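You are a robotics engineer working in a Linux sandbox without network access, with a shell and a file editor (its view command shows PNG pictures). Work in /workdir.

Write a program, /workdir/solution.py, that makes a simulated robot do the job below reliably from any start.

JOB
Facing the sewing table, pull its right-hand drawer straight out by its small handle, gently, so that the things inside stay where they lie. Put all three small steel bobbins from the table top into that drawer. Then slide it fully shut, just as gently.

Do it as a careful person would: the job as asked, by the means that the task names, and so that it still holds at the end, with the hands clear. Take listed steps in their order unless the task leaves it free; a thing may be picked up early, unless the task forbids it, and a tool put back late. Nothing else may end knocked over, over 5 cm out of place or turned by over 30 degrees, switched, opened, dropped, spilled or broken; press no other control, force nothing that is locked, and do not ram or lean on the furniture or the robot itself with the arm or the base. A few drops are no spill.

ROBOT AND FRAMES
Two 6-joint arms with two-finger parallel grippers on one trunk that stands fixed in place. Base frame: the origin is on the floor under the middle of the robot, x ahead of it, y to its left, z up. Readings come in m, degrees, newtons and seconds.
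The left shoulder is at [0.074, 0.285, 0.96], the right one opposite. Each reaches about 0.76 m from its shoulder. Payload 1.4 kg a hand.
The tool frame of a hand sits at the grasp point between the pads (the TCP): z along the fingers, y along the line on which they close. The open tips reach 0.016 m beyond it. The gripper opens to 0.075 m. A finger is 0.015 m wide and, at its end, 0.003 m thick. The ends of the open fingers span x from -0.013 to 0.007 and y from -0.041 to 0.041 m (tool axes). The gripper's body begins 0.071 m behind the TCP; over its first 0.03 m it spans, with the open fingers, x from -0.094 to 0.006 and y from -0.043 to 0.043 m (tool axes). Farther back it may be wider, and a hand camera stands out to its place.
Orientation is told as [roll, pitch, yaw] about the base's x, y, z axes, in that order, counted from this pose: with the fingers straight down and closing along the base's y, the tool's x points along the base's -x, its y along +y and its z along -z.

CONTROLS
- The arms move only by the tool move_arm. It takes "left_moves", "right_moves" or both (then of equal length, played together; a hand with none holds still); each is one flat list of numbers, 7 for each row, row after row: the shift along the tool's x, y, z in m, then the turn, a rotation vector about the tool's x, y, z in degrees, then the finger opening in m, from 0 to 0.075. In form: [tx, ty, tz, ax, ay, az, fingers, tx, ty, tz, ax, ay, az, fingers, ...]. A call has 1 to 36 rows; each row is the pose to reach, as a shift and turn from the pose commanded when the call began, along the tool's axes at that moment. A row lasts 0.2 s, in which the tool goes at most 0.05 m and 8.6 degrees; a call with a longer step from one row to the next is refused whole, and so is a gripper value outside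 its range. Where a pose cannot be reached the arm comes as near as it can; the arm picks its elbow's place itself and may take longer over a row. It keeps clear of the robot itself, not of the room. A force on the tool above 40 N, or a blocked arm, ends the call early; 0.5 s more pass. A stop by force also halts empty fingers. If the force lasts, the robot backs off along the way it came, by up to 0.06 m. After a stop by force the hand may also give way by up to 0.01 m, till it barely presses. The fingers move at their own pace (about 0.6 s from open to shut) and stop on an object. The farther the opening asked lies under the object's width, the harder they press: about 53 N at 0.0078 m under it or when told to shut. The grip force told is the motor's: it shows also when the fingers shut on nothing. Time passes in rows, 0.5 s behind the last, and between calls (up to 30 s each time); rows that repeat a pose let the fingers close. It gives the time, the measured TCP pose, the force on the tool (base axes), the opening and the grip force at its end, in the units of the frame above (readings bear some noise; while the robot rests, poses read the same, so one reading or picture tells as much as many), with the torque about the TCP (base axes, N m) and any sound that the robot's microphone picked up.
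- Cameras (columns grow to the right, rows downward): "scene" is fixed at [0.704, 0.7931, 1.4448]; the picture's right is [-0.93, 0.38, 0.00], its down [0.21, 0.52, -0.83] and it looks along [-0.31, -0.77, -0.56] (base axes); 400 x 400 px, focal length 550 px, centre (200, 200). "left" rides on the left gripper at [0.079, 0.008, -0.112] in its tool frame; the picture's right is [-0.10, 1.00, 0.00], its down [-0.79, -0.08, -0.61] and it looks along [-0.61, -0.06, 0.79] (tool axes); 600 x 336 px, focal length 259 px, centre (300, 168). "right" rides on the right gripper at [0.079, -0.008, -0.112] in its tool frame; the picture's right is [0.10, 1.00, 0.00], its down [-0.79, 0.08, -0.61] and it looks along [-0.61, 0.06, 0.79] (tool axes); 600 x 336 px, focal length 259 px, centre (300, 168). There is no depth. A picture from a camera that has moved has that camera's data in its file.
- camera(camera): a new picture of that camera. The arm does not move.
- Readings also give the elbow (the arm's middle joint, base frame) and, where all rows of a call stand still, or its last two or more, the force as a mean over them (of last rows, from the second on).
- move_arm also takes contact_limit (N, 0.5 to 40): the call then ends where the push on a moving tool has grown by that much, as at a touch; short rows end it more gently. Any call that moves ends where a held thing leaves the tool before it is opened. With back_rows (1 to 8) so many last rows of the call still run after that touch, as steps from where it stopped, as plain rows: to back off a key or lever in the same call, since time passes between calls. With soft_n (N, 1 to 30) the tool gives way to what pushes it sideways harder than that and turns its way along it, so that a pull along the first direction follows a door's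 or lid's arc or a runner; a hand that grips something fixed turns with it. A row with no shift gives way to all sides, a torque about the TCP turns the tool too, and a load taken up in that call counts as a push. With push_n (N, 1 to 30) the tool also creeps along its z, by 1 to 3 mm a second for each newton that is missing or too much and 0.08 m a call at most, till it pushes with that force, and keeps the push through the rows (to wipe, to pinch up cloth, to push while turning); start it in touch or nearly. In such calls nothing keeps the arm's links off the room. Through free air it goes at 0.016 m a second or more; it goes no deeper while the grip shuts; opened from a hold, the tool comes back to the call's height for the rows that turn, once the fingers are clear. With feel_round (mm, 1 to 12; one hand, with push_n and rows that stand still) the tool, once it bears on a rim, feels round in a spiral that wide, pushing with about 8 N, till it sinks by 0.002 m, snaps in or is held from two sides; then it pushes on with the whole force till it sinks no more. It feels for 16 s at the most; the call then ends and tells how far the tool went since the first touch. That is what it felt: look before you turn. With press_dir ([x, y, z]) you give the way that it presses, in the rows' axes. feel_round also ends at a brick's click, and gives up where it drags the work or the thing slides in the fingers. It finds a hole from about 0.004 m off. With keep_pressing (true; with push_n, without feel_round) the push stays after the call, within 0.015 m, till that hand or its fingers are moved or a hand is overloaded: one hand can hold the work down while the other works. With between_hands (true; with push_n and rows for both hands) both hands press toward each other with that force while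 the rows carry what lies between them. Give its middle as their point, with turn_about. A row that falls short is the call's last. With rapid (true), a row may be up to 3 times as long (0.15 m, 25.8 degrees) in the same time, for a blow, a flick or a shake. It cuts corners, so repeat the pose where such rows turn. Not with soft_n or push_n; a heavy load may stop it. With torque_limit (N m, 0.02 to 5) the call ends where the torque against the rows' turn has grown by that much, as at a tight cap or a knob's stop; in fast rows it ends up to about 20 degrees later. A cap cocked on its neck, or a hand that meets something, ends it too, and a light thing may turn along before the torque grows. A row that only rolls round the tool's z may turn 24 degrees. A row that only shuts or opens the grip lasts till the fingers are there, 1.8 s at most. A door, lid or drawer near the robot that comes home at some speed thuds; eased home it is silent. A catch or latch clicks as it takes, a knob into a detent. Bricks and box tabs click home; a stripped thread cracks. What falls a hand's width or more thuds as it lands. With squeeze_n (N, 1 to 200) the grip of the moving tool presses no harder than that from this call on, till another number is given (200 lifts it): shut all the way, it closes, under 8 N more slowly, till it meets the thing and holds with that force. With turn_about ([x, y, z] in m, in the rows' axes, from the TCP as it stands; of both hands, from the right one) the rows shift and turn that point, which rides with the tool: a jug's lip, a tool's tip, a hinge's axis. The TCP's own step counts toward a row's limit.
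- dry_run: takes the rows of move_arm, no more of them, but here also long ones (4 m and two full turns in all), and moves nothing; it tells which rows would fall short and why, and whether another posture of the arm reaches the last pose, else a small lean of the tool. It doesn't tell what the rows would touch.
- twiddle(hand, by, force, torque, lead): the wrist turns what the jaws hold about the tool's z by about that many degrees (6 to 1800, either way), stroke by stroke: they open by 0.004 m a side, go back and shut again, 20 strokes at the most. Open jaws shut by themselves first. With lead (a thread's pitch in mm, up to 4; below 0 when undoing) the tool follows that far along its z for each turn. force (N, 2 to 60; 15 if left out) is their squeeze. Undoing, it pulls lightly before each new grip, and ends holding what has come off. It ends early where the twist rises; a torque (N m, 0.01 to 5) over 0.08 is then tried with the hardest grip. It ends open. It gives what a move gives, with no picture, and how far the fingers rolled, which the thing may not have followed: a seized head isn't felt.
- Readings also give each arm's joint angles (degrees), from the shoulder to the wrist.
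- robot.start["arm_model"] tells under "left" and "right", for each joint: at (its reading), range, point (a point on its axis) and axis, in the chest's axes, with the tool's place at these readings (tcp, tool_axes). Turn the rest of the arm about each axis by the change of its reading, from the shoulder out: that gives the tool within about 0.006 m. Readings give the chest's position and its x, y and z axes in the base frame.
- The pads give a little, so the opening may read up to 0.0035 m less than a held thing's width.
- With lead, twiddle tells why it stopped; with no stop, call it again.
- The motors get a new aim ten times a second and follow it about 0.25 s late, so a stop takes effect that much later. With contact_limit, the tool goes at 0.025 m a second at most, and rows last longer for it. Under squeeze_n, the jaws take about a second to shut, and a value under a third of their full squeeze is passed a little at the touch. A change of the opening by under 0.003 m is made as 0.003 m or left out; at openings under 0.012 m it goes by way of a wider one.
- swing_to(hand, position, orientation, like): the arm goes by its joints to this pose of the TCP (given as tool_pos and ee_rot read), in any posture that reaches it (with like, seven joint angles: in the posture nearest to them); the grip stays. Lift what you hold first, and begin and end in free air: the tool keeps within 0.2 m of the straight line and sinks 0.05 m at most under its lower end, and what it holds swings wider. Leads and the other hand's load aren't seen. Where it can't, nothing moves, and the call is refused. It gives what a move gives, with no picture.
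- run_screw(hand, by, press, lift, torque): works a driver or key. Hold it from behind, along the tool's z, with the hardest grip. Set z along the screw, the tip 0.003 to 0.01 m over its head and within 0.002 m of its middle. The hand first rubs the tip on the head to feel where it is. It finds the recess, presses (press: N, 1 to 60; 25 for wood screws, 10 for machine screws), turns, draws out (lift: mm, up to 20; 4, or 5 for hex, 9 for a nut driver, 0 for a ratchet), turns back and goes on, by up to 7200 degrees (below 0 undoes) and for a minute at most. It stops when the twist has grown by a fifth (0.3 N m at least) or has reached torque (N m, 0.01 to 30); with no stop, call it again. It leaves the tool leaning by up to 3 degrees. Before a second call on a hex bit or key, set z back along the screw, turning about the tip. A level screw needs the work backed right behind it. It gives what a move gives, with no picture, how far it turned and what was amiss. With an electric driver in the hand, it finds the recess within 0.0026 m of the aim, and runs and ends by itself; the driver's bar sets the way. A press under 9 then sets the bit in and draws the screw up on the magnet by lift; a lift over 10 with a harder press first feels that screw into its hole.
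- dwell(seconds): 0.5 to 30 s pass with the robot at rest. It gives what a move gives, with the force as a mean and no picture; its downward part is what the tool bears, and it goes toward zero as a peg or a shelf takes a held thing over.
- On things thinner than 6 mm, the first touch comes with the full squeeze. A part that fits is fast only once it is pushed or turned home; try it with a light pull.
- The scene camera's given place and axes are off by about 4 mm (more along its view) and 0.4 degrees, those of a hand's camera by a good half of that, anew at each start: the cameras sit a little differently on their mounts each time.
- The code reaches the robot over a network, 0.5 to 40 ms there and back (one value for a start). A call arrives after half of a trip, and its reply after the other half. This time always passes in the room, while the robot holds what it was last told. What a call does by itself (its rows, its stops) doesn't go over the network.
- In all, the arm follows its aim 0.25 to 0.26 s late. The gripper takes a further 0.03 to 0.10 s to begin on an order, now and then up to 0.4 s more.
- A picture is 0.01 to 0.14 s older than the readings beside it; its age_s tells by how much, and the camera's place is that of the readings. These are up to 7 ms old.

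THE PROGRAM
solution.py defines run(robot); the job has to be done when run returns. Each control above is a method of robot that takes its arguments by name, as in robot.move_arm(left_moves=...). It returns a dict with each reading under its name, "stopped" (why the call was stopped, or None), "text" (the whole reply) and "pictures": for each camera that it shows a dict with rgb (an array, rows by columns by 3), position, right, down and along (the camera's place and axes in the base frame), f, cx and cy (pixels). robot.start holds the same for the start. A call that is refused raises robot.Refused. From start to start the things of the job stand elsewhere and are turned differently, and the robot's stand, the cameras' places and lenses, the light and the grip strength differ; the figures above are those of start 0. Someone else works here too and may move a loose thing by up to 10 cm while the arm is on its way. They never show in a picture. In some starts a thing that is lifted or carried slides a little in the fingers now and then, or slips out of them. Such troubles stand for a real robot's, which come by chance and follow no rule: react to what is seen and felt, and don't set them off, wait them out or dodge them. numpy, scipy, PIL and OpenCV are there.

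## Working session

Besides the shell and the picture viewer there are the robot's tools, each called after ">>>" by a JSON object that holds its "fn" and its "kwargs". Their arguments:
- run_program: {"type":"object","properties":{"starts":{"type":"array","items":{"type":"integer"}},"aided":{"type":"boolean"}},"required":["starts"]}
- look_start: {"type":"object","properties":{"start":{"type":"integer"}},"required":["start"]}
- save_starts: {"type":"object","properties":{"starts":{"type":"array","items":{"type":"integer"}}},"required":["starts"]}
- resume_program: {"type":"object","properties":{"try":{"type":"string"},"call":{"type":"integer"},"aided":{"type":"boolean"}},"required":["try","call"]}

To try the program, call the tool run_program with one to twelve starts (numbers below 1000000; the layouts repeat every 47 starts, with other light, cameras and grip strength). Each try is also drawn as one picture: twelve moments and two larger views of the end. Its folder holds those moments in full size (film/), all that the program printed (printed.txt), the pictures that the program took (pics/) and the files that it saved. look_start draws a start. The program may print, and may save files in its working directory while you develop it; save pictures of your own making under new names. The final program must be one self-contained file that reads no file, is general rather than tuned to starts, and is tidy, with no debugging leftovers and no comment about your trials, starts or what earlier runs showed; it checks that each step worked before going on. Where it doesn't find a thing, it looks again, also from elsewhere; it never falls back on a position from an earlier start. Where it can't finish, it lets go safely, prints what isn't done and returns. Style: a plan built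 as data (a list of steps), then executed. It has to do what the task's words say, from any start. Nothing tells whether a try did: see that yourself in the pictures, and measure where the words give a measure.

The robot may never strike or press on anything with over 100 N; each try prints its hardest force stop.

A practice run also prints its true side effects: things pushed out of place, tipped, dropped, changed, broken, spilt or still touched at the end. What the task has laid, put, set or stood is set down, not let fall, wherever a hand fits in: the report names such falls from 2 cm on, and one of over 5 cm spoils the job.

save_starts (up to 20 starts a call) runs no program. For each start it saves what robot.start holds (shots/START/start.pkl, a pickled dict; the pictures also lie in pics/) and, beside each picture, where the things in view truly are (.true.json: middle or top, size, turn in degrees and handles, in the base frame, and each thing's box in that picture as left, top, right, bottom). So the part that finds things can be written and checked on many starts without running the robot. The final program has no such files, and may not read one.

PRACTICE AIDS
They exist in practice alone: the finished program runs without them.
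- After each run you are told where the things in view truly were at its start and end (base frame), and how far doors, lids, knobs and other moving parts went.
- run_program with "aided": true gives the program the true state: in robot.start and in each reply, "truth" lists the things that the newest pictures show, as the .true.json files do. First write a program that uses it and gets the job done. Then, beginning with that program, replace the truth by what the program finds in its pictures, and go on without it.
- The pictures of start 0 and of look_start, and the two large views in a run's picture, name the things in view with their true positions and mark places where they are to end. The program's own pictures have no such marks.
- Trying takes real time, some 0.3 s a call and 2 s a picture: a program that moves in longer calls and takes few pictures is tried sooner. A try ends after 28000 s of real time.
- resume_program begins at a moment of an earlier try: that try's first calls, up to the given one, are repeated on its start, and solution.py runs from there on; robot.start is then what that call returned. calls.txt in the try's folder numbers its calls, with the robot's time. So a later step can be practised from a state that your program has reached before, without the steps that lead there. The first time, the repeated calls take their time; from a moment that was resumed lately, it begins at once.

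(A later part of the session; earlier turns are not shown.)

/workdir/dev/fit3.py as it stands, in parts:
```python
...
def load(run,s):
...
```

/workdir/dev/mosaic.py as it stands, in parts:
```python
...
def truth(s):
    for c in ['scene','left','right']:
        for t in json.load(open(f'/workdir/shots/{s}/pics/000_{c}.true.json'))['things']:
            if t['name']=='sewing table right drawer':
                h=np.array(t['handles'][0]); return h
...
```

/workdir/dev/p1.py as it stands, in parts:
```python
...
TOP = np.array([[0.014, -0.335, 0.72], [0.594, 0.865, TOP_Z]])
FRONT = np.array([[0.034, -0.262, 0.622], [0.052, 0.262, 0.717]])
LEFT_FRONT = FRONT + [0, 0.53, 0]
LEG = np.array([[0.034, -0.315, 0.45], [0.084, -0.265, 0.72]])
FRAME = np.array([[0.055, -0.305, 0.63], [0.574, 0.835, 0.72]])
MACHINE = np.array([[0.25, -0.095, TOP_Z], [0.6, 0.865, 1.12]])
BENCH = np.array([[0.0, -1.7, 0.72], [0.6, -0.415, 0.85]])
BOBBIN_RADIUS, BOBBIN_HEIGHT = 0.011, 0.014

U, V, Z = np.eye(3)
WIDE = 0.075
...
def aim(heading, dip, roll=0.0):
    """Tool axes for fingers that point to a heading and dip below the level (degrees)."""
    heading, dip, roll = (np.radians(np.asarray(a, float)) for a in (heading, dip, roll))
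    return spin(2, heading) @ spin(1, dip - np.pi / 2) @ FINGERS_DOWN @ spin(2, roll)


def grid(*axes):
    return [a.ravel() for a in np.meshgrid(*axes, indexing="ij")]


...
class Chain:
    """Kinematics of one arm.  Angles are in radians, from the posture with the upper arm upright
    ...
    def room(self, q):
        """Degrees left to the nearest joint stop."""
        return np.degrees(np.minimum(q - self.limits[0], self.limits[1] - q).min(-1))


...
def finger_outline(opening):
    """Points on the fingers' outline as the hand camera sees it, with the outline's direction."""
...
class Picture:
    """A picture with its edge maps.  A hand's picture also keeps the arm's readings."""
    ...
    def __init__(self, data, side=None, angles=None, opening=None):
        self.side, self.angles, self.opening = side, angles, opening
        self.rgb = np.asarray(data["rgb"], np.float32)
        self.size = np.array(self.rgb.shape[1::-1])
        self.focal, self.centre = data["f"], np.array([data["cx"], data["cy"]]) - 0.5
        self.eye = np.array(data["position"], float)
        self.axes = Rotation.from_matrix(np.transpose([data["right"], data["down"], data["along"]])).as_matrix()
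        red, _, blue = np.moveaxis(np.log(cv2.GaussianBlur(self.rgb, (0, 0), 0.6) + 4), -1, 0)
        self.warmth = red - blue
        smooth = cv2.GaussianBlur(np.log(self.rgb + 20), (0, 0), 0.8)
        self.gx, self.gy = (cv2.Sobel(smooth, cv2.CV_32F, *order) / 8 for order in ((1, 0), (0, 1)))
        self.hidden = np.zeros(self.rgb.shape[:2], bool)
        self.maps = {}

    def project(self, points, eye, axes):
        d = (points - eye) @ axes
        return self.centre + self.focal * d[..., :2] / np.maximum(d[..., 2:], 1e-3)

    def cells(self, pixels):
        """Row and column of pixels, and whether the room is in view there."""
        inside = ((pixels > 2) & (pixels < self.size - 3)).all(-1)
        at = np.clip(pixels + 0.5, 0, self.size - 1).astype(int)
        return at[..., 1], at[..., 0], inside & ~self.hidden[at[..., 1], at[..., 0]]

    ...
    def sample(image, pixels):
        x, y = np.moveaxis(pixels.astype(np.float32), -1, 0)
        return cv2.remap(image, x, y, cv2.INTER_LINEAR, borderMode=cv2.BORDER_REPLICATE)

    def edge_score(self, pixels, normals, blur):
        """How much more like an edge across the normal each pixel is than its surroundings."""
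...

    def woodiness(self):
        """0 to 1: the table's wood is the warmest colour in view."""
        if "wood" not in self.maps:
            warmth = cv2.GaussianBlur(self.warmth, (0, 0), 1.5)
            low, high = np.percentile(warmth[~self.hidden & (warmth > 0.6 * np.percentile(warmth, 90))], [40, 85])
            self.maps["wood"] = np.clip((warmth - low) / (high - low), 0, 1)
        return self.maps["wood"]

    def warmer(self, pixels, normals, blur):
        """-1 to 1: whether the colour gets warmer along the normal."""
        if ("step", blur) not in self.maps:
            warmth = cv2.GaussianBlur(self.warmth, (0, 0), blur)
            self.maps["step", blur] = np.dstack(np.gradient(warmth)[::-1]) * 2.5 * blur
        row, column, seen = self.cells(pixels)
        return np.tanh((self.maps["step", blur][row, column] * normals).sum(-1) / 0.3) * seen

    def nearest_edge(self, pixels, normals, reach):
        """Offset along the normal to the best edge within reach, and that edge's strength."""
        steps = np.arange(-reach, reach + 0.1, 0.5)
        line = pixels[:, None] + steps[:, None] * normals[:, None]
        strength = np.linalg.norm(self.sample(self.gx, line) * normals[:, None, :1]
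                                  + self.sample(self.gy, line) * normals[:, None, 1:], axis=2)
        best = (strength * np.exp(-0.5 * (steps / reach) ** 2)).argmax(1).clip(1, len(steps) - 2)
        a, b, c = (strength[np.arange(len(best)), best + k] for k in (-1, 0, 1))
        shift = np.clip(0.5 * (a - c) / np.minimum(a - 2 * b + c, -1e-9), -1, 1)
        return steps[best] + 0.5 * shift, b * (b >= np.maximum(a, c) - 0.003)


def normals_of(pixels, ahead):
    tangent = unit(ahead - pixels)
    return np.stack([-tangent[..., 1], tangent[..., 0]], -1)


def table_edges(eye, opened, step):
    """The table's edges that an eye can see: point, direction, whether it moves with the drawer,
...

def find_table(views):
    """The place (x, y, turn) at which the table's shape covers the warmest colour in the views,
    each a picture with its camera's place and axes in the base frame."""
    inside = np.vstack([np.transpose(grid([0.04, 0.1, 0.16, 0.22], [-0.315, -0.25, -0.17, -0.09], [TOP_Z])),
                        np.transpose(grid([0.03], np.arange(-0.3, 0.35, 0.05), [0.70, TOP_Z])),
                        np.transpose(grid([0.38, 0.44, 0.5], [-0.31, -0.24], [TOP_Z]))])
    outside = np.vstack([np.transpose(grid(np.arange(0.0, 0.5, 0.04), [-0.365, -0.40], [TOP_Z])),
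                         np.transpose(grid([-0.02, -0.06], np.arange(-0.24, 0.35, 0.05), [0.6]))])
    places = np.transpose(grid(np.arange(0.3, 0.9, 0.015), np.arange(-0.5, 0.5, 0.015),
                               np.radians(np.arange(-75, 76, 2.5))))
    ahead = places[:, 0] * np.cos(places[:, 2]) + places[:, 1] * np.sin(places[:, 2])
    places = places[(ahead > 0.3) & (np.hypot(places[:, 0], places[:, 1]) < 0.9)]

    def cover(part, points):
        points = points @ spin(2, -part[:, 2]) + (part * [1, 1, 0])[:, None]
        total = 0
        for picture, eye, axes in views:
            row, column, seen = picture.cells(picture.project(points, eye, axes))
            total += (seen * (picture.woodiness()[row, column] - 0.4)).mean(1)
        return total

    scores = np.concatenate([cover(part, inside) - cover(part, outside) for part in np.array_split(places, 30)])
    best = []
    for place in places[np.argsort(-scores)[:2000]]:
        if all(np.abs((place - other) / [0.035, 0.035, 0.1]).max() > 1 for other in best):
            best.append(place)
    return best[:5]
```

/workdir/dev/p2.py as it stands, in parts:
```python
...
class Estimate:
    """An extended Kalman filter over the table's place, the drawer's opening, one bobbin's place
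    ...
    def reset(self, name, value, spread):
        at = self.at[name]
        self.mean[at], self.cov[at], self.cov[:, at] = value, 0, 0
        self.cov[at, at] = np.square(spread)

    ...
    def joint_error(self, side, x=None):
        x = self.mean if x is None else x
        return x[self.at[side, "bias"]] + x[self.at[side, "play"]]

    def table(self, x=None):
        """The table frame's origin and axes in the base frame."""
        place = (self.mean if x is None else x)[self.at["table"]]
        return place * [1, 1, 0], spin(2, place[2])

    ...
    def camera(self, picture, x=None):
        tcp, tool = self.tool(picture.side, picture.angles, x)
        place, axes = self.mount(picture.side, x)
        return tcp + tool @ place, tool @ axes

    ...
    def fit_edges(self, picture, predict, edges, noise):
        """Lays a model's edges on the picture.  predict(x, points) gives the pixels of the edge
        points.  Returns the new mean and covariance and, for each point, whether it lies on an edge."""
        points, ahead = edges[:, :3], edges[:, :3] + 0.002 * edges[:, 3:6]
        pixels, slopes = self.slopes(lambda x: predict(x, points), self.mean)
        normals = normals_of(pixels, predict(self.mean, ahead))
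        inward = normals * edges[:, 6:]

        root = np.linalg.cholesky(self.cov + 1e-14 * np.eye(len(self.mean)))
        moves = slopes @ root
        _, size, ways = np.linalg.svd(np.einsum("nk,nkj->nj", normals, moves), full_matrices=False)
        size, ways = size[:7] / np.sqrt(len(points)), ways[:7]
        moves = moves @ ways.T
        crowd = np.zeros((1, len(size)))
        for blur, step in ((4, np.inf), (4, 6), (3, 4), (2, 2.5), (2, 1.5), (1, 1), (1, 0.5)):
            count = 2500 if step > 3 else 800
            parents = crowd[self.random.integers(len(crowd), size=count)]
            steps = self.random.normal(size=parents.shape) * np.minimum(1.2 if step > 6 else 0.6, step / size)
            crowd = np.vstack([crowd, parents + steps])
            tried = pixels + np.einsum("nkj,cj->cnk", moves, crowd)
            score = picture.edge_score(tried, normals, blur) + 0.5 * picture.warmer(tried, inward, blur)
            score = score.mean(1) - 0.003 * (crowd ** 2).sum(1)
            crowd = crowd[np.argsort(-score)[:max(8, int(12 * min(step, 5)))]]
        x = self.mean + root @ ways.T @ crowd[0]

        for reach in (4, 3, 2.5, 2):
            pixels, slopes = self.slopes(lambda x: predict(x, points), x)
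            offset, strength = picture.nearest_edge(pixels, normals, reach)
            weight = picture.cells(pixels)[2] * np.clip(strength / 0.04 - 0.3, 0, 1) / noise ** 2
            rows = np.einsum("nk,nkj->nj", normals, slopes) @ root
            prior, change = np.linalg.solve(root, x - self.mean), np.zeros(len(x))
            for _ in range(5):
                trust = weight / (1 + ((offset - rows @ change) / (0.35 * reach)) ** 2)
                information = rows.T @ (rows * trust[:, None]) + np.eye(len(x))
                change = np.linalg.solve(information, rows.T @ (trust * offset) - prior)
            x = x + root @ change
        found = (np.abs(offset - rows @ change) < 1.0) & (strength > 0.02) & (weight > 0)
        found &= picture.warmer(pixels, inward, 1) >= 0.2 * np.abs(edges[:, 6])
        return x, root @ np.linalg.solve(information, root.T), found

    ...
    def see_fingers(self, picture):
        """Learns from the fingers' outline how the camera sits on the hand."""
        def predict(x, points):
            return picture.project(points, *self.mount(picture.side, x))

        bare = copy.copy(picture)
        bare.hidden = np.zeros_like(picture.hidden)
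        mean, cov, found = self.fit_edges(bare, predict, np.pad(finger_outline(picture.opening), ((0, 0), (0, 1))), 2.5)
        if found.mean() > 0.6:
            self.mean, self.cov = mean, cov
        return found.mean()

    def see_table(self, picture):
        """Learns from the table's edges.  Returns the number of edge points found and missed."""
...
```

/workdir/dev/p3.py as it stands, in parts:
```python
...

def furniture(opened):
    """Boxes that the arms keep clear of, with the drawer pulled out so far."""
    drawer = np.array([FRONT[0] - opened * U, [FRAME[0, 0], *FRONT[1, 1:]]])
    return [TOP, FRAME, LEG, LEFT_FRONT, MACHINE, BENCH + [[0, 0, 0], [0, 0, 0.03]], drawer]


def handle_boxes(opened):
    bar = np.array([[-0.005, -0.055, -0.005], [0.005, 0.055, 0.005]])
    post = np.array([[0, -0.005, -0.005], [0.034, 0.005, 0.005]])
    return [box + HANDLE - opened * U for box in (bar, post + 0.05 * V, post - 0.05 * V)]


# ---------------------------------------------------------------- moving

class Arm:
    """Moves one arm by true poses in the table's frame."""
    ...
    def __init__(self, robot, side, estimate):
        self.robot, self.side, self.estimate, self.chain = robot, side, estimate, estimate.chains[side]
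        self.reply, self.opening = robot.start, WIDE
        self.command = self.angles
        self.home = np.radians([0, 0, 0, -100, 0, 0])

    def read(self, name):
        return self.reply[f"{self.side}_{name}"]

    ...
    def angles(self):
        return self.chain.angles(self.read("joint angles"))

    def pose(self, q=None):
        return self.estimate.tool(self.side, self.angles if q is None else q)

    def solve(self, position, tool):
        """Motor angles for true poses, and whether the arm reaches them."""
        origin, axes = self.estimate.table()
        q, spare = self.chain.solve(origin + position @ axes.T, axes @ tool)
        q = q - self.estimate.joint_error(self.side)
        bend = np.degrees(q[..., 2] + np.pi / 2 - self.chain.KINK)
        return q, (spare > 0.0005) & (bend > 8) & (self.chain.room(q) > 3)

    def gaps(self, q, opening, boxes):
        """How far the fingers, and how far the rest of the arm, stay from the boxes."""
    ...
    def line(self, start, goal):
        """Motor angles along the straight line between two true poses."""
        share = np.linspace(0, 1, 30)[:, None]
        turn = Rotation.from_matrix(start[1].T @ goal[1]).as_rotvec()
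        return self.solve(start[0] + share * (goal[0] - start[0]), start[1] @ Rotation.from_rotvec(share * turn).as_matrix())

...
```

View /workdir/dev/a.jpg

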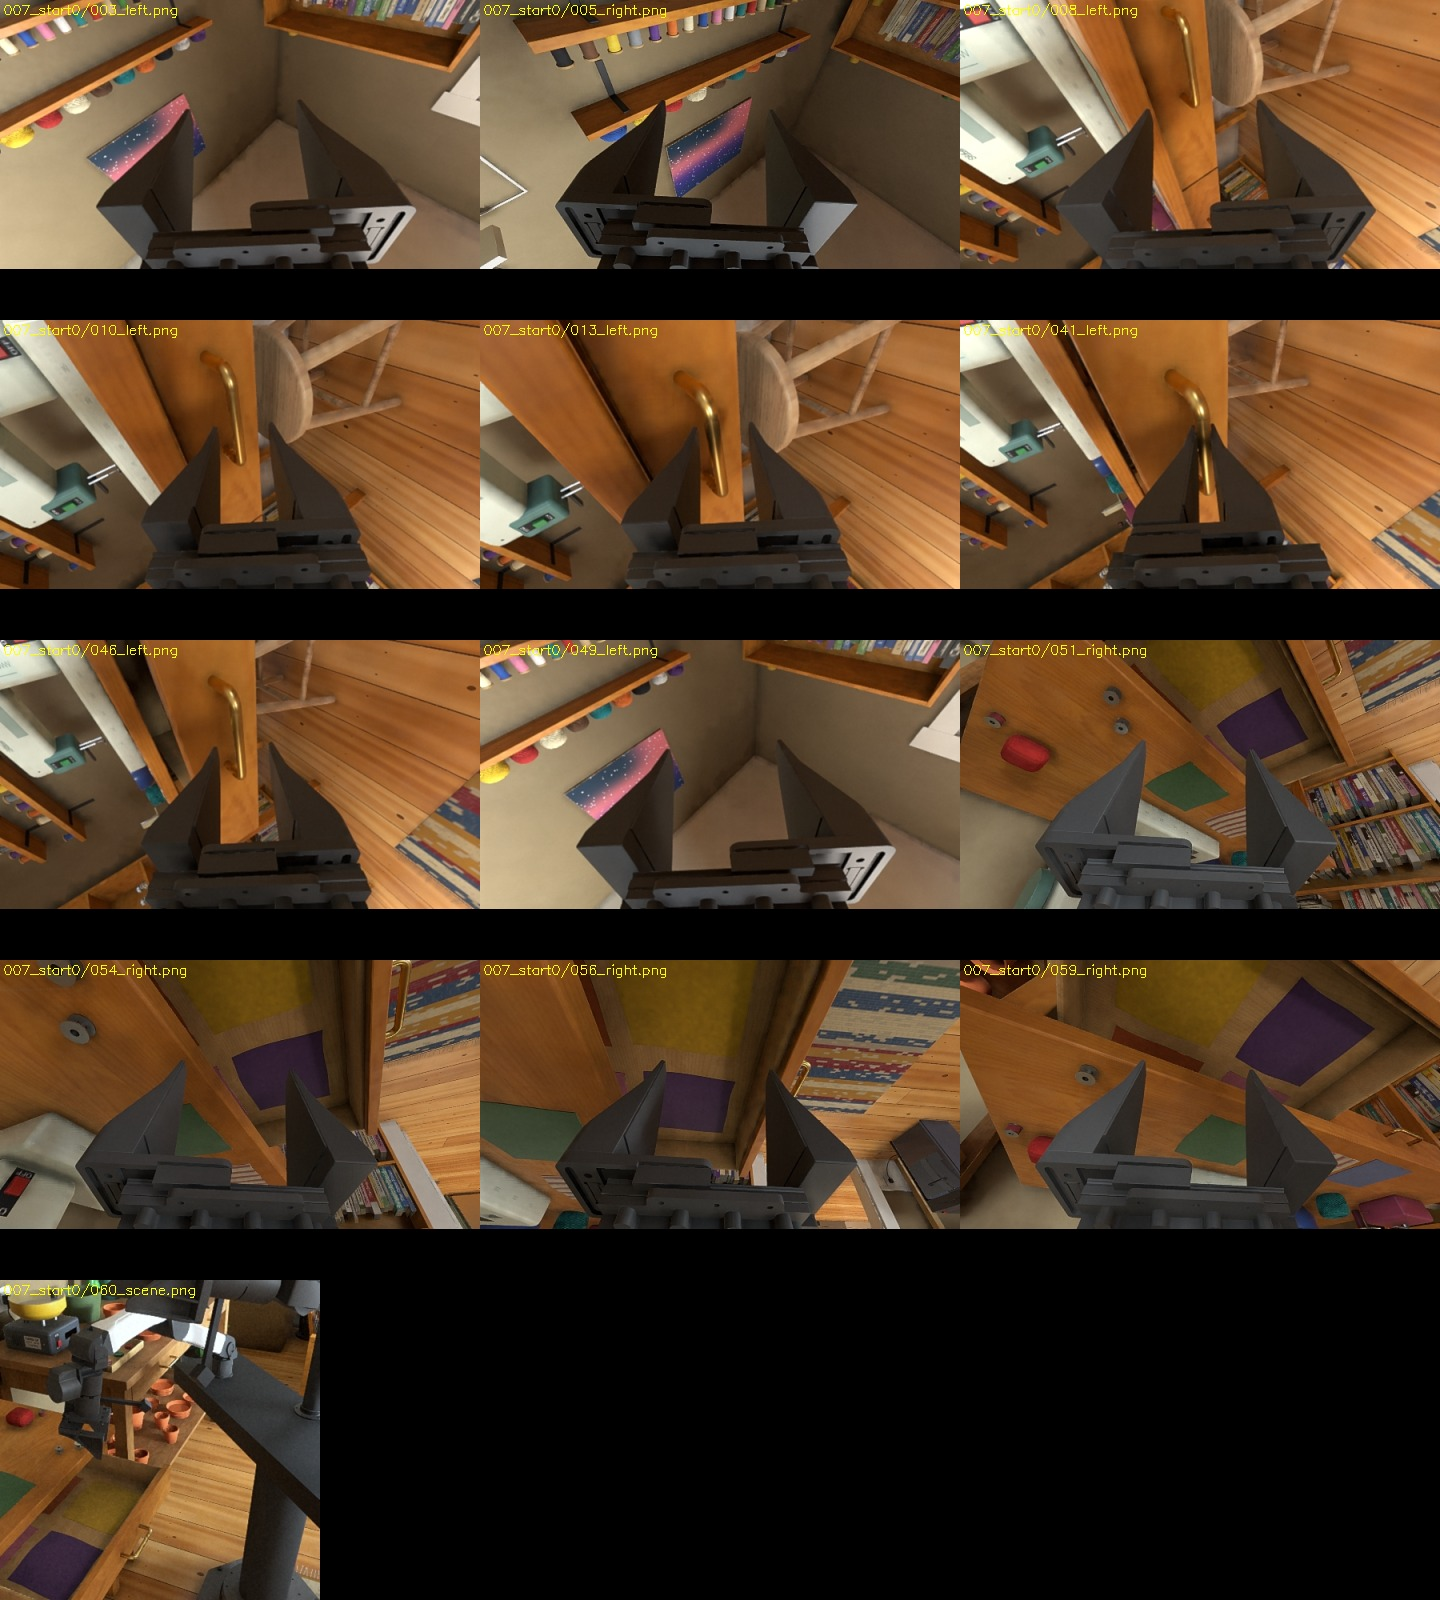

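```bash
cd /workdir && sed -i 's/np.radians(\[0, 0, 0, -100, 0, 0\])/np.radians([0, 0, 0, -20, 0, 0])/' dev/p3.py && cat > dev/t_over.py <<'E'
import sys,time,pickle; sys.path.insert(0,'dev')
exec(open('dev/p1.py').read()+open('dev/p2.py').read())
from mosaic import truth
np.set_printoptions(precision=1,suppress=True,linewidth=150)
log=pickle.load(open(sys.argv[1]+'/log.pkl','rb')); st=log[0][2]; H=truth(int(sys.argv[1].split('start')[1])%47)
ch={k:Chain(st,k) for k in ('left','right')}; e=Estimate(st,ch); e.reset('table',[H[0],H[1],-np.pi/4],[.001,.001,.001])
ims=[]; last=st
def show(p):
    eye,axes=e.camera(p); ed,_=table_edges(eye,e['drawer'][0],0.008); ed=ed[(ed[:,:3]-eye)@axes[:,2]>0.03]
    px=p.project(ed[:,:3],eye,axes); n=normals_of(px,p.project(ed[:,:3]+0.002*ed[:,3:6],eye,axes))
    im=cv2.resize(p.rgb.astype(np.uint8)[:,:,::-1],None,fx=1.6,fy=1.6,interpolation=cv2.INTER_CUBIC)
    for a,b,s,ok in zip(px,n,ed[:,6],p.cells(px)[2]):
        if ok:
            c=(a+0.5)*1.6-0.5; cv2.circle(im,tuple(np.round(c).astype(int)),1,(0,255,0) if s else (255,255,0),-1)
            if s: cv2.line(im,tuple(np.round(c).astype(int)),tuple(np.round(c+6*s*b).astype(int)),(0,255,0))
    ims.append(im)
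for k in ch:
    p=Picture(st['pictures'][k],k,ch[k].angles(st[k+'_joint angles']),WIDE); e.see_fingers(p); print(e.see_table(p)); show(p)
for n,k,o in log[1:]:
    if n!='camera': last=o; continue
    s=k['camera']
    if s=='scene': continue
    for t in o['truth']:
        if t['name']=='sewing table right drawer': e.reset('drawer',[t['now']],[0.0005])
    p=Picture(o['pictures'][s],s,ch[s].angles(last[s+'_joint angles']),last[s+'_grip_width']); r=e.see_table(p); print(s,r,np.degrees(e.joint_error(s)))
    if r[0]: show(p)
ims=[ims[int(i)] for i in sys.argv[2].split(',')]
cv2.imwrite('dev/a.jpg',np.vstack([np.hstack(ims[i:i+2]) for i in range(0,len(ims),2)]),[1,93])
E
python3 dev/t_over.py runs/007_start0 0,1,3,6,7,8,9,10
```

```text
(43, 51)
(34, 84)
left (0, 0) [-1.  -1.2 -0.3 -1.1  1.1 -1.6]
right (0, 0) [0. 0. 0. 0. 0. 0.]
left (33, 16) [ 0.1 -1.8  1.3 -1.2  1.  -2.8]
left (39, 31) [ 0.4 -1.8  1.3 -0.8  0.8 -3. ]
left (36, 17) [ 0.6 -1.5  0.6  0.3  0.4 -3.5]
left (64, 15) [ 0.5 -1.8  2.  -2.9  0.3 -3.1]
left (39, 52) [ 0.4 -1.8  1.9 -2.6  0.3 -3.1]
left (0, 0) [ 0.3 -1.8  1.9 -2.4  0.4 -3. ]
right (47, 31) [ 0.3 -0.6 -0.3 -0.2 -1.9 -1.4]
right (29, 23) [ 0.4 -0.4 -0.4  0.1 -1.6 -1.4]
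right (14, 20) [ 0.4 -0.5 -0.4  0.  -1.7 -1.4]
right (29, 57) [ 0.4 -0.5 -0.4 -0.  -1.7 -1.4]
```

View /workdir/dev/a.jpg

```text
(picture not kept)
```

```bash
cd /workdir && python3 - <<'E'
import re
s=open('dev/p1.py').read()
a=s.index('    def woodiness'); b=s.index('    def nearest_edge')
s=s[:a]+s[b:]
s=s[:s.index('def find_table')].rstrip()+'\n'
s=s.replace('''        red, _, blue = np.moveaxis(np.log(cv2.GaussianBlur(self.rgb, (0, 0), 0.6) + 4), -1, 0)
        self.warmth = red - blue
''','''        self.tint = -np.diff(np.log(cv2.GaussianBlur(self.rgb, (0, 0), 0.6) + 4), axis=2)
''')
open('dev/p1.py','w').write(s)
s=open('dev/p2.py').read()
s=s.replace("        inward = normals * edges[:, 6:]\n","")
s=s.replace("""            score = picture.edge_score(tried, normals, blur) + 0.5 * picture.warmer(tried, inward, blur)
            score = score.mean(1) - 0.003 * (crowd ** 2).sum(1)
""","""            score = picture.edge_score(tried, normals, blur).mean(1) - 0.003 * (crowd ** 2).sum(1)
""")
s=s.replace("        found &= picture.warmer(pixels, inward, 1) >= 0.2 * np.abs(edges[:, 6])\n","")
s=s.replace("np.pad(finger_outline(picture.opening), ((0, 0), (0, 1)))","finger_outline(picture.opening)")
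open('dev/p2.py','w').write(s)
E
python3 dev/zoom.py dev/b.png 6 runs/007_start0/pics/054_right.png 30 0 160 120 runs/006_start2/pics/004_right.png 0 0 130 120 2>&1 | tail -2; cat dev/zoom.py; python3 - <<'E'
import pickle,json,numpy as np,cv2,sys
sys.path.insert(0,'/workdir/dev')
from mosaic import truth,U,V
np.set_printoptions(precision=3,suppress=True,linewidth=200)
out={}
for s in range(47):
    H=truth(s); B={}
    for c in ['scene','left','right']:
        for t in json.load(open(f'/workdir/shots/{s}/pics/000_{c}.true.json'))['things']:
            if t['name']=='bobbin': B[tuple(t['centre'])]=1
    out[s]=(H,[np.array([(np.array(b)-H)@U,(np.array(b)-H)@V]) for b in B])
    print(s,H[:2],' '.join(f'({(np.array(b)-H)@U:.2f},{(np.array(b)-H)@V:.2f} r{np.hypot(b[0]-.06,b[1]+.3):.2f})' for b in B))
pickle.dump(out,open('/workdir/dev/layouts.pkl','wb'))
E
```

```text
import sys,cv2,numpy as np
# zoom.py out scale file x0 y0 x1 y1 [file x0 ...]  with pixel ticks
out,sc=sys.argv[1],int(sys.argv[2]); a=sys.argv[3:]; ims=[]
for i in range(0,len(a),5):
    x0,y0,x1,y1=map(int,a[i+1:i+5]); im=cv2.imread(a[i])[y0:y1,x0:x1]
    im=cv2.resize(im,None,fx=sc,fy=sc,interpolation=cv2.INTER_CUBIC)
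    st=20 if sc<6 else 10
    for x in range((x0//st+1)*st,x1,st): cv2.line(im,((x-x0)*sc,0),((x-x0)*sc,8),(0,255,0),1); cv2.putText(im,str(x),((x-x0)*sc-12,20),0,0.4,(0,255,0),1)
    for y in range((y0//st+1)*st,y1,st): cv2.line(im,(0,(y-y0)*sc),(8,(y-y0)*sc),(0,255,0),1); cv2.putText(im,str(y),(10,(y-y0)*sc+4),0,0.4,(0,255,0),1)
    ims.append(im)
w=max(i.shape[1] for i in ims)
cv2.imwrite(out,np.vstack([np.pad(i,((0,2),(0,w-i.shape[1]),(0,0))) for i in ims]),[1,93])
0 [ 0.64  -0.064] (0.09,-0.15 r0.54) (0.25,-0.30 r0.57) (0.05,-0.19 r0.48)
1 [0.711 0.077] (0.23,-0.26 r0.63) (0.27,-0.18 r0.71) (0.16,-0.20 r0.64)
2 [0.64  0.007] (0.05,-0.20 r0.49) (0.11,-0.25 r0.48) (0.21,-0.31 r0.51)
3 [ 0.64  -0.064] (0.04,-0.16 r0.50) (0.03,-0.22 r0.45) (0.07,-0.23 r0.47)
4 [ 0.676 -0.029] (0.03,-0.05 r0.64) (0.08,-0.27 r0.48) (0.11,-0.31 r0.48)
5 [0.64  0.007] (0.06,-0.15 r0.54) (0.18,-0.13 r0.62) (0.02,-0.29 r0.40)
6 [0.64  0.007] (0.20,-0.15 r0.62) (0.21,-0.26 r0.54) (0.14,-0.31 r0.47)
7 [ 0.64  -0.064] (0.06,-0.04 r0.62) (0.06,-0.20 r0.48) (0.07,-0.10 r0.57)
8 [ 0.64  -0.064] (0.11,-0.22 r0.50) (0.19,-0.23 r0.56) (0.07,-0.11 r0.56)
9 [ 0.64  -0.064] (0.04,-0.15 r0.52) (0.14,-0.04 r0.66) (0.14,-0.23 r0.52)
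10 [ 0.64  -0.064] (0.10,-0.25 r0.48) (0.22,-0.24 r0.57) (0.30,-0.15 r0.69)
11 [ 0.711 -0.064] (0.07,-0.30 r0.49) (0.02,-0.31 r0.45) (0.14,-0.28 r0.55)
12 [ 0.64  -0.064] (0.09,-0.22 r0.49) (0.07,-0.17 r0.51) (0.18,-0.08 r0.65)
13 [ 0.711 -0.064] (0.12,-0.09 r0.68) (0.11,-0.20 r0.59) (0.16,-0.16 r0.65)
14 [ 0.605 -0.099] (0.23,-0.06 r0.66) (0.09,-0.10 r0.54) (0.07,-0.27 r0.40)
15 [ 0.64  -0.135] (0.13,-0.06 r0.63) (0.12,-0.21 r0.52) (0.19,-0.26 r0.56)
16 [0.64  0.007] (0.03,-0.13 r0.54) (0.14,-0.04 r0.67) (0.27,-0.14 r0.67)
17 [ 0.711 -0.064] (0.15,-0.11 r0.68) (0.13,-0.33 r0.52) (0.06,-0.25 r0.52)
18 [0.64  0.007] (0.22,-0.12 r0.65) (0.19,-0.19 r0.58) (0.21,-0.31 r0.51)
19 [ 0.676 -0.029] (0.16,-0.21 r0.58) (0.12,-0.16 r0.59) (0.05,-0.27 r0.47)
20 [ 0.64  -0.064] (0.13,-0.19 r0.54) (0.28,-0.15 r0.67) (0.13,-0.31 r0.46)
21 [ 0.64  -0.064] (0.16,-0.06 r0.66) (0.20,-0.20 r0.58) (0.15,-0.24 r0.52)
22 [0.64  0.007] (0.13,-0.04 r0.67) (0.10,-0.15 r0.57) (0.18,-0.28 r0.51)
23 [0.64  0.007] (0.18,-0.26 r0.52) (0.32,-0.15 r0.70) (0.26,-0.30 r0.55)
24 [ 0.64  -0.064] (0.20,-0.20 r0.58) (0.12,-0.24 r0.50) (0.06,-0.28 r0.42)
25 [0.64  0.007] (0.28,-0.11 r0.70) (0.07,-0.07 r0.62) (0.06,-0.14 r0.55)
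26 [ 0.64  -0.135] (0.12,-0.05 r0.63) (0.19,-0.07 r0.67) (0.20,-0.13 r0.64)
27 [ 0.64  -0.064] (0.06,-0.27 r0.44) (0.05,-0.16 r0.51) (0.16,-0.16 r0.58)
28 [ 0.605 -0.099] (0.07,-0.11 r0.52) (0.04,-0.17 r0.45) (0.08,-0.29 r0.40)
29 [ 0.64  -0.064] (0.25,-0.11 r0.68) (0.13,-0.11 r0.59) (0.05,-0.24 r0.45)
30 [0.64  0.007] (0.26,-0.11 r0.69) (0.16,-0.14 r0.60) (0.21,-0.14 r0.63)
31 [ 0.64  -0.135] (0.19,-0.06 r0.68) (0.18,-0.21 r0.56) (0.16,-0.28 r0.51)
32 [0.64  0.007] (0.05,-0.18 r0.51) (0.23,-0.28 r0.54) (0.15,-0.19 r0.55)
33 [0.64  0.007] (0.06,-0.11 r0.57) (0.07,-0.24 r0.46) (0.13,-0.17 r0.56)
34 [0.64  0.007] (0.28,-0.18 r0.65) (0.32,-0.11 r0.73) (0.10,-0.24 r0.48)
35 [ 0.64  -0.064] (0.12,-0.05 r0.64) (0.03,-0.15 r0.51) (0.05,-0.31 r0.40)
36 [0.64  0.007] (0.11,-0.05 r0.66) (0.09,-0.13 r0.58) (0.20,-0.26 r0.54)
37 [ 0.64  -0.064] (0.09,-0.07 r0.61) (0.07,-0.24 r0.46) (0.05,-0.11 r0.55)
38 [ 0.605 -0.099] (0.09,-0.23 r0.45) (0.14,-0.09 r0.58) (0.06,-0.29 r0.39)
39 [ 0.676 -0.029] (0.04,-0.20 r0.51) (0.19,-0.21 r0.61) (0.22,-0.25 r0.60)
40 [ 0.64  -0.064] (0.34,-0.16 r0.71) (0.17,-0.07 r0.65) (0.07,-0.22 r0.47)
41 [ 0.676 -0.099] (0.14,-0.07 r0.67) (0.05,-0.17 r0.53) (0.11,-0.19 r0.56)
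42 [ 0.64  -0.064] (0.04,-0.06 r0.59) (0.03,-0.17 r0.49) (0.15,-0.20 r0.54)
43 [ 0.64  -0.064] (0.11,-0.04 r0.64) (0.13,-0.12 r0.58) (0.13,-0.21 r0.52)
44 [ 0.676 -0.029] (0.11,-0.08 r0.65) (0.05,-0.08 r0.62) (0.10,-0.30 r0.48)
45 [ 0.64  -0.064] (0.13,-0.19 r0.54) (0.11,-0.28 r0.46) (0.03,-0.23 r0.44)
46 [0.64  0.007] (0.03,-0.18 r0.50) (0.18,-0.21 r0.55) (0.12,-0.29 r0.46)
```

View /workdir/dev/b.png

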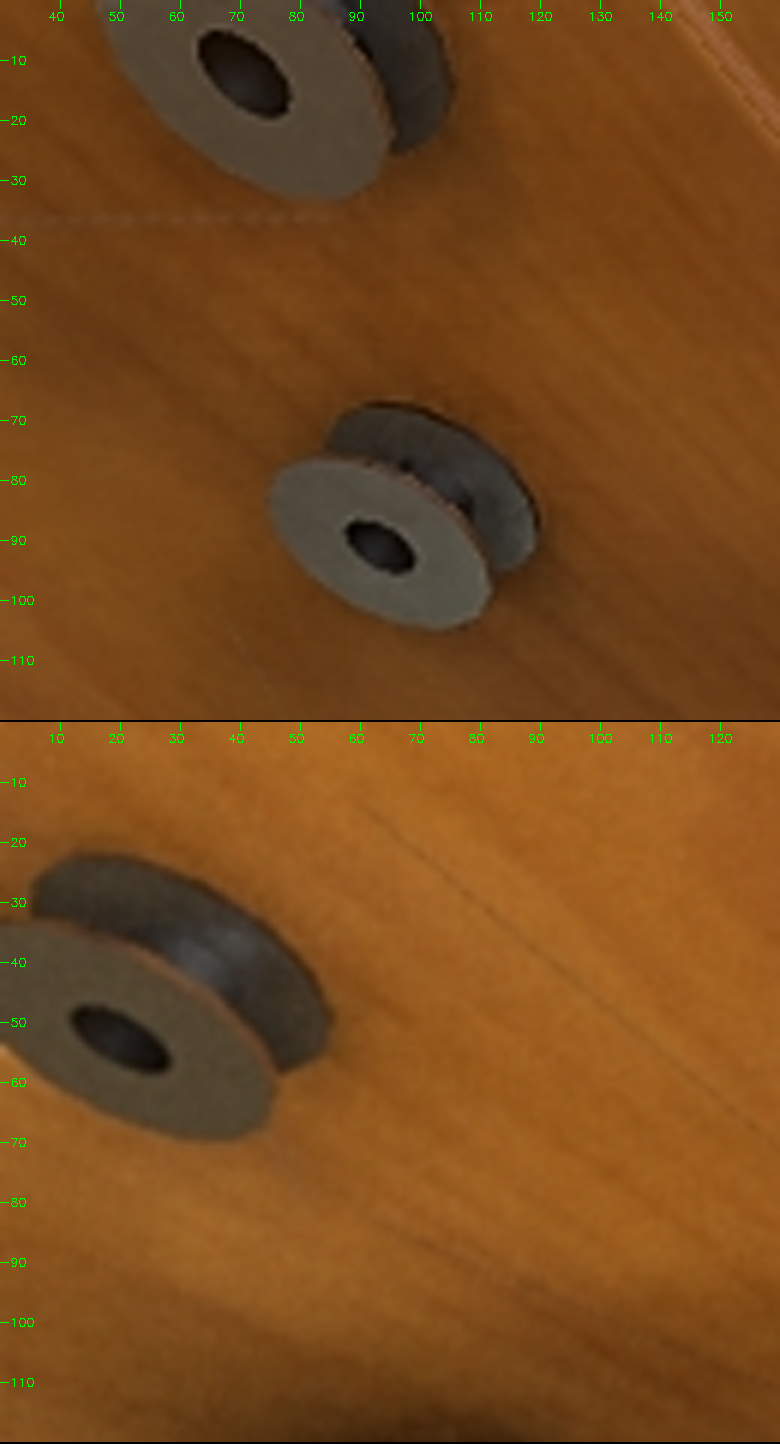

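```bash
cd /workdir && python3 - <<'E'
s=open('dev/p1.py').read()
s=s.replace('''BOBBIN_RADIUS, BOBBIN_HEIGHT = 0.011, 0.014
''','''INSIDE = np.array([[0.064, -0.2385, 0.636], [0.46, 0.2385, 0.706]])
WALL = 0.012
BOBBIN_RADIUS, BOBBIN_HEIGHT = 0.011, 0.014
''')
open('dev/p1.py','w').write(s)
s=open('dev/p3.py').read()
a=s.index('def furniture'); b=s.index('def handle_boxes')
s=s[:a]+'''def furniture(opened):
    """Boxes that the arms keep clear of, with the drawer pulled out so far."""
    (near, right, floor), (far, left, rim) = INSIDE
    drawer = [[FRONT[0], [near, *FRONT[1, 1:]]], [[near, right, FRONT[0, 2]], [far, left, floor]],
              [[near, right - WALL, floor], [far, right, rim]], [[near, left, floor], [far, left + WALL, rim]]]
    return [TOP, FRAME, LEG, LEFT_FRONT, MACHINE, BENCH + [0 * Z, 0.03 * Z], *(np.array(drawer) - opened * U)]


def bobbin_box(centre):
    half = np.array([BOBBIN_RADIUS, BOBBIN_RADIUS, BOBBIN_HEIGHT / 2])
    return np.array([centre - half, centre + half])


'''+s[b:]
open('dev/p3.py','w').write(s)
E
cat > dev/t_plan.py <<'E'
import sys,time,pickle; sys.path.insert(0,'dev')
exec(''.join(open(f'/workdir/dev/p{k}.py').read() for k in (1,2,3)))
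np.set_printoptions(precision=3,suppress=True,linewidth=150)
class R: pass
r=R(); d=r.start=pickle.load(open(f'shots/0/start.pkl','rb'))
L=pickle.load(open('dev/layouts.pkl','rb'))
CU=np.array([[0.25,-0.265,0.75],[0.31,-0.209,0.79]])
def pinch(dip):
    """bobbin centre in the tool frame"""
    dip=np.radians(dip); s,c=np.sin(dip),np.cos(dip)
    return np.stack([-0.002+0*s,0*s,0.012+0*s],-1)
for s,(H,B) in L.items():
    ch={k:Chain(d,k) for k in ('left','right')}; e=Estimate(d,ch); e.reset('table',[H[0],H[1],-np.pi/4],[.01,.01,.01]); arm=Arm(r,'right',e)
    B=[np.r_[b,0.757] for b in B]; B.sort(key=lambda b:arm.chain.solve(b@e.table()[1].T+e.table()[0],aim(0,90))[1],reverse=True)
    out=[]
    for i,b in enumerate(B):
        h,dip=grid(np.arange(-45,136,7.5),np.arange(36,91,3.)); tool=aim(h,dip)
        pos=b-np.einsum('nij,nj->ni',tool,pinch(dip)); q,ok=arm.solve(pos,tool); ok&=arm.solve(pos+0.04*Z,tool)[1]
        if not ok.any(): out.append('none'); continue
        h,dip,q=h[ok],dip[ok],q[ok]; spare=arm.chain.solve(*arm.chain.pose(q))[1]
        f,_=arm.gaps(q,0.04,[CU]+[bobbin_box(o) for o in B[i+1:]]); ft,bd=arm.gaps(q,0.04,furniture(0.25)+[CU]+[bobbin_box(o) for o in B[i+1:]])
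        score=np.minimum(f,0.01)/0.01+np.minimum(bd,0.02)/0.02+np.minimum(spare,0.015)/0.015+np.minimum(arm.chain.room(q),10)/10-0.2*((dip-78)/30)**2-0.1*(q[:,5]**2+q[:,4]**2)
        k=score.argmax(); out.append(f'[h{h[k]:.0f} d{dip[k]:.0f} f{f[k]*1e3:.0f} t{ft[k]*1e3:.0f} b{bd[k]*1e3:.0f} s{spare[k]*1e3:.0f}]')
    print(s,*out)
print([ (s,b) for s,(H,B) in L.items() for b in B if b[0]<0.032 or b[1]<-0.312])
E
python3 dev/t_plan.py
```

```text
0 [h52 d78 f34 t2 b85 s61] [h52 d75 f130 t2 b88 s19] [h30 d60 f10 t0 b19 s59]
1 [h45 d54 f10 t-0 b23 s21] [h52 d51 f62 t-0 b39 s26] [h52 d36 f-20 t-20 b-2 s2]
2 [h52 d78 f39 t2 b51 s65] [h60 d78 f146 t2 b89 s56] [h30 d78 f37 t2 b23 s35]
3 [h22 d72 f10 t2 b82 s119] [h45 d78 f27 t2 b80 s76] [h52 d78 f167 t2 b89 s45]
4 [h38 d81 f15 t3 b20 s50] [h45 d78 f119 t2 b46 s62] [h68 d51 f218 t-0 b47 s25]
5 [h52 d78 f98 t2 b32 s144] [h60 d75 f77 t2 b88 s19] [h52 d57 f64 t0 b48 s19]
6 [h38 d81 f52 t3 b22 s66] [h45 d72 f12 t2 b48 s27] [h52 d54 f39 t-0 b47 s27]
7 [h52 d78 f66 t2 b89 s63] [h60 d66 f31 t1 b77 s25] [h60 d57 f206 t0 b57 s17]
8 [h45 d78 f39 t2 b85 s44] [h52 d69 f118 t1 b85 s28] [h38 d69 f30 t1 b64 s28]
9 [h52 d78 f82 t2 b89 s29] [h45 d78 f64 t2 b72 s26] [h52 d45 f149 t-1 b23 s23]
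10 [h45 d78 f77 t2 b66 s67] [h15 d66 f12 t1 b63 s25] [h30 d39 f-1 t-1 b6 s12]
11 [h45 d78 f14 t2 b42 s96] [h38 d78 f39 t2 b32 s56] [h38 d72 f76 t2 b33 s19]
12 [h45 d78 f18 t2 b78 s57] [h52 d78 f101 t2 b89 s31] [h52 d48 f92 t-1 b24 s18]
13 [h45 d63 f49 t1 b70 s26] [h45 d48 f40 t-1 b31 s21] [h30 d39 f151 t-1 b21 s17]
14 [h38 d78 f126 t2 b53 s142] [h52 d75 f101 t2 b82 s15] [h22 d42 f101 t-1 b15 s24]
15 [h38 d78 f39 t2 b80 s23] [h30 d72 f28 t2 b66 s15] [h45 d54 f154 t-0 b47 s20]
16 [h68 d75 f99 t2 b88 s18] [h60 d45 f111 t-1 b23 s14] [h52 d45 f13 t-1 b23 s12]
17 [h22 d78 f60 t2 b22 s26] [h45 d78 f115 t2 b69 s23] [h52 d42 f105 t-1 b15 s13]
18 [h38 d81 f40 t3 b22 s19] [h52 d66 f35 t1 b62 s19] [h52 d48 f33 t-1 b31 s20]
19 [h52 d78 f84 t2 b40 s79] [h45 d66 f21 t1 b74 s16] [h52 d63 f103 t1 b70 s22]
20 [h30 d78 f80 t2 b28 s82] [h45 d75 f84 t2 b87 s20] [h15 d39 f7 t-1 b6 s17]
21 [h38 d78 f42 t2 b69 s29] [h38 d66 f24 t1 b57 s16] [h52 d48 f125 t-1 b31 s15]
22 [h45 d78 f37 t2 b31 s35] [h60 d69 f76 t1 b82 s20] [h60 d45 f146 t-1 b23 s17]
23 [h45 d78 f32 t2 b53 s21] [h22 d60 f11 t0 b32 s67] [h60 d36 f5 t-1 b-6 s5]
24 [h45 d78 f46 t2 b35 s122] [h45 d78 f52 t2 b73 s46] [h38 d66 f19 t1 b57 s15]
25 [h60 d72 f44 t2 b87 s24] [h68 d57 f174 t0 b55 s18] [h45 d36 f24 t-1 b-2 s17]
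26 [h52 d54 f44 t-0 b47 s22] [h38 d51 f31 t-0 b39 s26] [h45 d45 f101 t-1 b22 s15]
27 [h45 d78 f67 t2 b46 s108] [h52 d78 f65 t2 b89 s34] [h45 d66 f66 t1 b68 s22]
28 [h38 d78 f86 t2 b30 s145] [h52 d78 f41 t2 b88 s90] [h52 d78 f167 t2 b89 s20]
29 [h52 d78 f106 t2 b66 s96] [h52 d63 f89 t1 b60 s18] [h45 d42 f32 t-1 b15 s15]
30 [h52 d60 f15 t0 b57 s23] [h52 d54 f36 t-0 b43 s21] [h45 d39 f30 t-3 b6 s14]
31 [h30 d78 f33 t2 b51 s33] [h30 d69 f45 t1 b71 s21] [h45 d42 f103 t-1 b15 s20]
32 [h60 d78 f54 t2 b87 s36] [h38 d75 f22 t2 b36 s17] [h52 d72 f67 t2 b79 s17]
33 [h52 d78 f67 t2 b61 s80] [h52 d69 f50 t1 b81 s26] [h68 d66 f171 t1 b77 s24]
34 [h52 d78 f101 t2 b64 s60] [h60 d48 f-8 t-8 b28 s15] none
35 [h38 d78 f113 t2 b32 s146] [h60 d78 f93 t2 b89 s34] [h52 d51 f162 t-0 b39 s22]
36 [h45 d75 f17 t2 b45 s23] [h60 d66 f55 t1 b77 s21] [h60 d48 f161 t-1 b31 s17]
37 [h45 d78 f85 t2 b76 s84] [h60 d72 f34 t2 b87 s20] [h60 d60 f167 t0 b62 s15]
38 [h38 d78 f31 t2 b40 s158] [h45 d78 f99 t2 b86 s99] [h45 d66 f119 t1 b39 s17]
39 [h60 d78 f104 t2 b89 s31] [h22 d60 f10 t0 b62 s22] [h45 d60 f34 t0 b62 s20]
40 [h52 d78 f129 t2 b84 s71] [h52 d48 f111 t-1 b31 s21] [h45 d36 f2 t-1 b-2 s2]
41 [h52 d75 f27 t2 b79 s24] [h45 d69 f82 t1 b84 s23] [h52 d45 f124 t-1 b23 s18]
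42 [h60 d78 f68 t2 b89 s54] [h45 d75 f64 t2 b75 s16] [h60 d63 f212 t1 b76 s25]
43 [h45 d78 f52 t2 b75 s22] [h52 d63 f53 t1 b65 s27] [h60 d51 f169 t-0 b39 s21]
44 [h38 d78 f101 t2 b23 s68] [h60 d54 f20 t-0 b53 s26] [h60 d48 f149 t-1 b31 s20]
45 [h52 d78 f56 t2 b81 s105] [h38 d78 f52 t2 b43 s84] [h45 d75 f83 t2 b87 s23]
46 [h45 d78 f67 t2 b22 s88] [h68 d78 f110 t2 b89 s49] [h45 d72 f40 t2 b66 s18]
[(3, array([ 0.03 , -0.223])), (5, array([ 0.024, -0.291])), (11, array([ 0.021, -0.308])), (16, array([ 0.027, -0.134])), (17, array([ 0.128, -0.326])), (42, array([ 0.028, -0.168])), (45, array([ 0.026, -0.23 ])), (46, array([ 0.025, -0.182]))]
```

```bash
cd /workdir && cat > dev/t_tint.py <<'E'
import sys,time,pickle; sys.path.insert(0,'dev')
exec(''.join(open(f'/workdir/dev/p{k}.py').read() for k in (1,2,3)))
np.set_printoptions(precision=2,suppress=True,linewidth=170)
L=pickle.load(open('dev/layouts.pkl','rb'))
rows=[]
for s in (2,3,8):
    log=pickle.load(open(f'runs/006_start{s}/log.pkl','rb')); st=log[0][2]; H,B=L[s]
    ch={k:Chain(st,k) for k in ('left','right')}; e=Estimate(st,ch); e.reset('table',[H[0],H[1],-np.pi/4],[.001,.001,.001]); last=st; T=[];W=[];F=[]
    for k in ch:
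        p=Picture(st['pictures'][k],k,ch[k].angles(st[k+'_joint angles']),WIDE); e.see_fingers(p); e.see_table(p)
    for n,k,o in log[1:]:
        if n!='camera': last=o; continue
        sd=k['camera']; p=Picture(o['pictures'][sd],sd,ch[sd].angles(last[sd+'_joint angles']),WIDE); r=e.see_table(p); eye,ax=e.camera(p)
        if sd=='left': continue
        a=np.linspace(0,6.28,16); ring=np.c_[np.cos(a),np.sin(a),0*a]
        for b in B:
            px=p.project(np.r_[b,.764]+0.0065*ring,eye,ax)
            if p.cells(px)[2].all() and eye[2]>0.88:
                T.append(np.median(p.sample(p.tint,px[None])[0],0)); W.append(np.median(p.sample(p.tint,p.project(np.r_[b,.757]+0.025*ring,eye,ax)[None])[0],0))
        F.append(np.median(p.tint[p.hidden],0))
    print(s,'flange',np.percentile(T,[0,50,100],axis=0).T.ravel(),'wood',np.percentile(W,[0,50,100],axis=0).T.ravel(),'finger',np.percentile(F,[0,50,100],axis=0).T.ravel())
F=[]
for s in range(47):
    d=pickle.load(open(f'shots/{s}/start.pkl','rb')); p=Picture(d['pictures']['right']); F.append(np.median(p.tint[200:260,180:220].reshape(-1,2),0))
print(np.percentile(F,[0,10,50,90,100],axis=0).T)
E
python3 dev/t_tint.py
```

```text
2 flange [0.16 0.2  0.27 0.15 0.3  0.43] wood [0.44 0.52 0.53 0.69 0.96 1.01] finger [0.05 0.1  0.22 0.09 0.14 0.29]
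3 flange [0.08 0.19 0.26 0.2  0.27 0.43] wood [0.51 0.54 0.56 0.85 1.01 1.19] finger [0.08 0.13 0.3  0.15 0.19 0.47]
8 flange [0.07 0.24 0.44 0.18 0.27 0.44] wood [0.43 0.51 0.56 0.64 0.93 1.04] finger [0.09 0.16 0.28 0.15 0.19 0.38]
[[-0.    0.06  0.12  0.19  0.26]
 [-0.05  0.06  0.13  0.18  0.25]]
```

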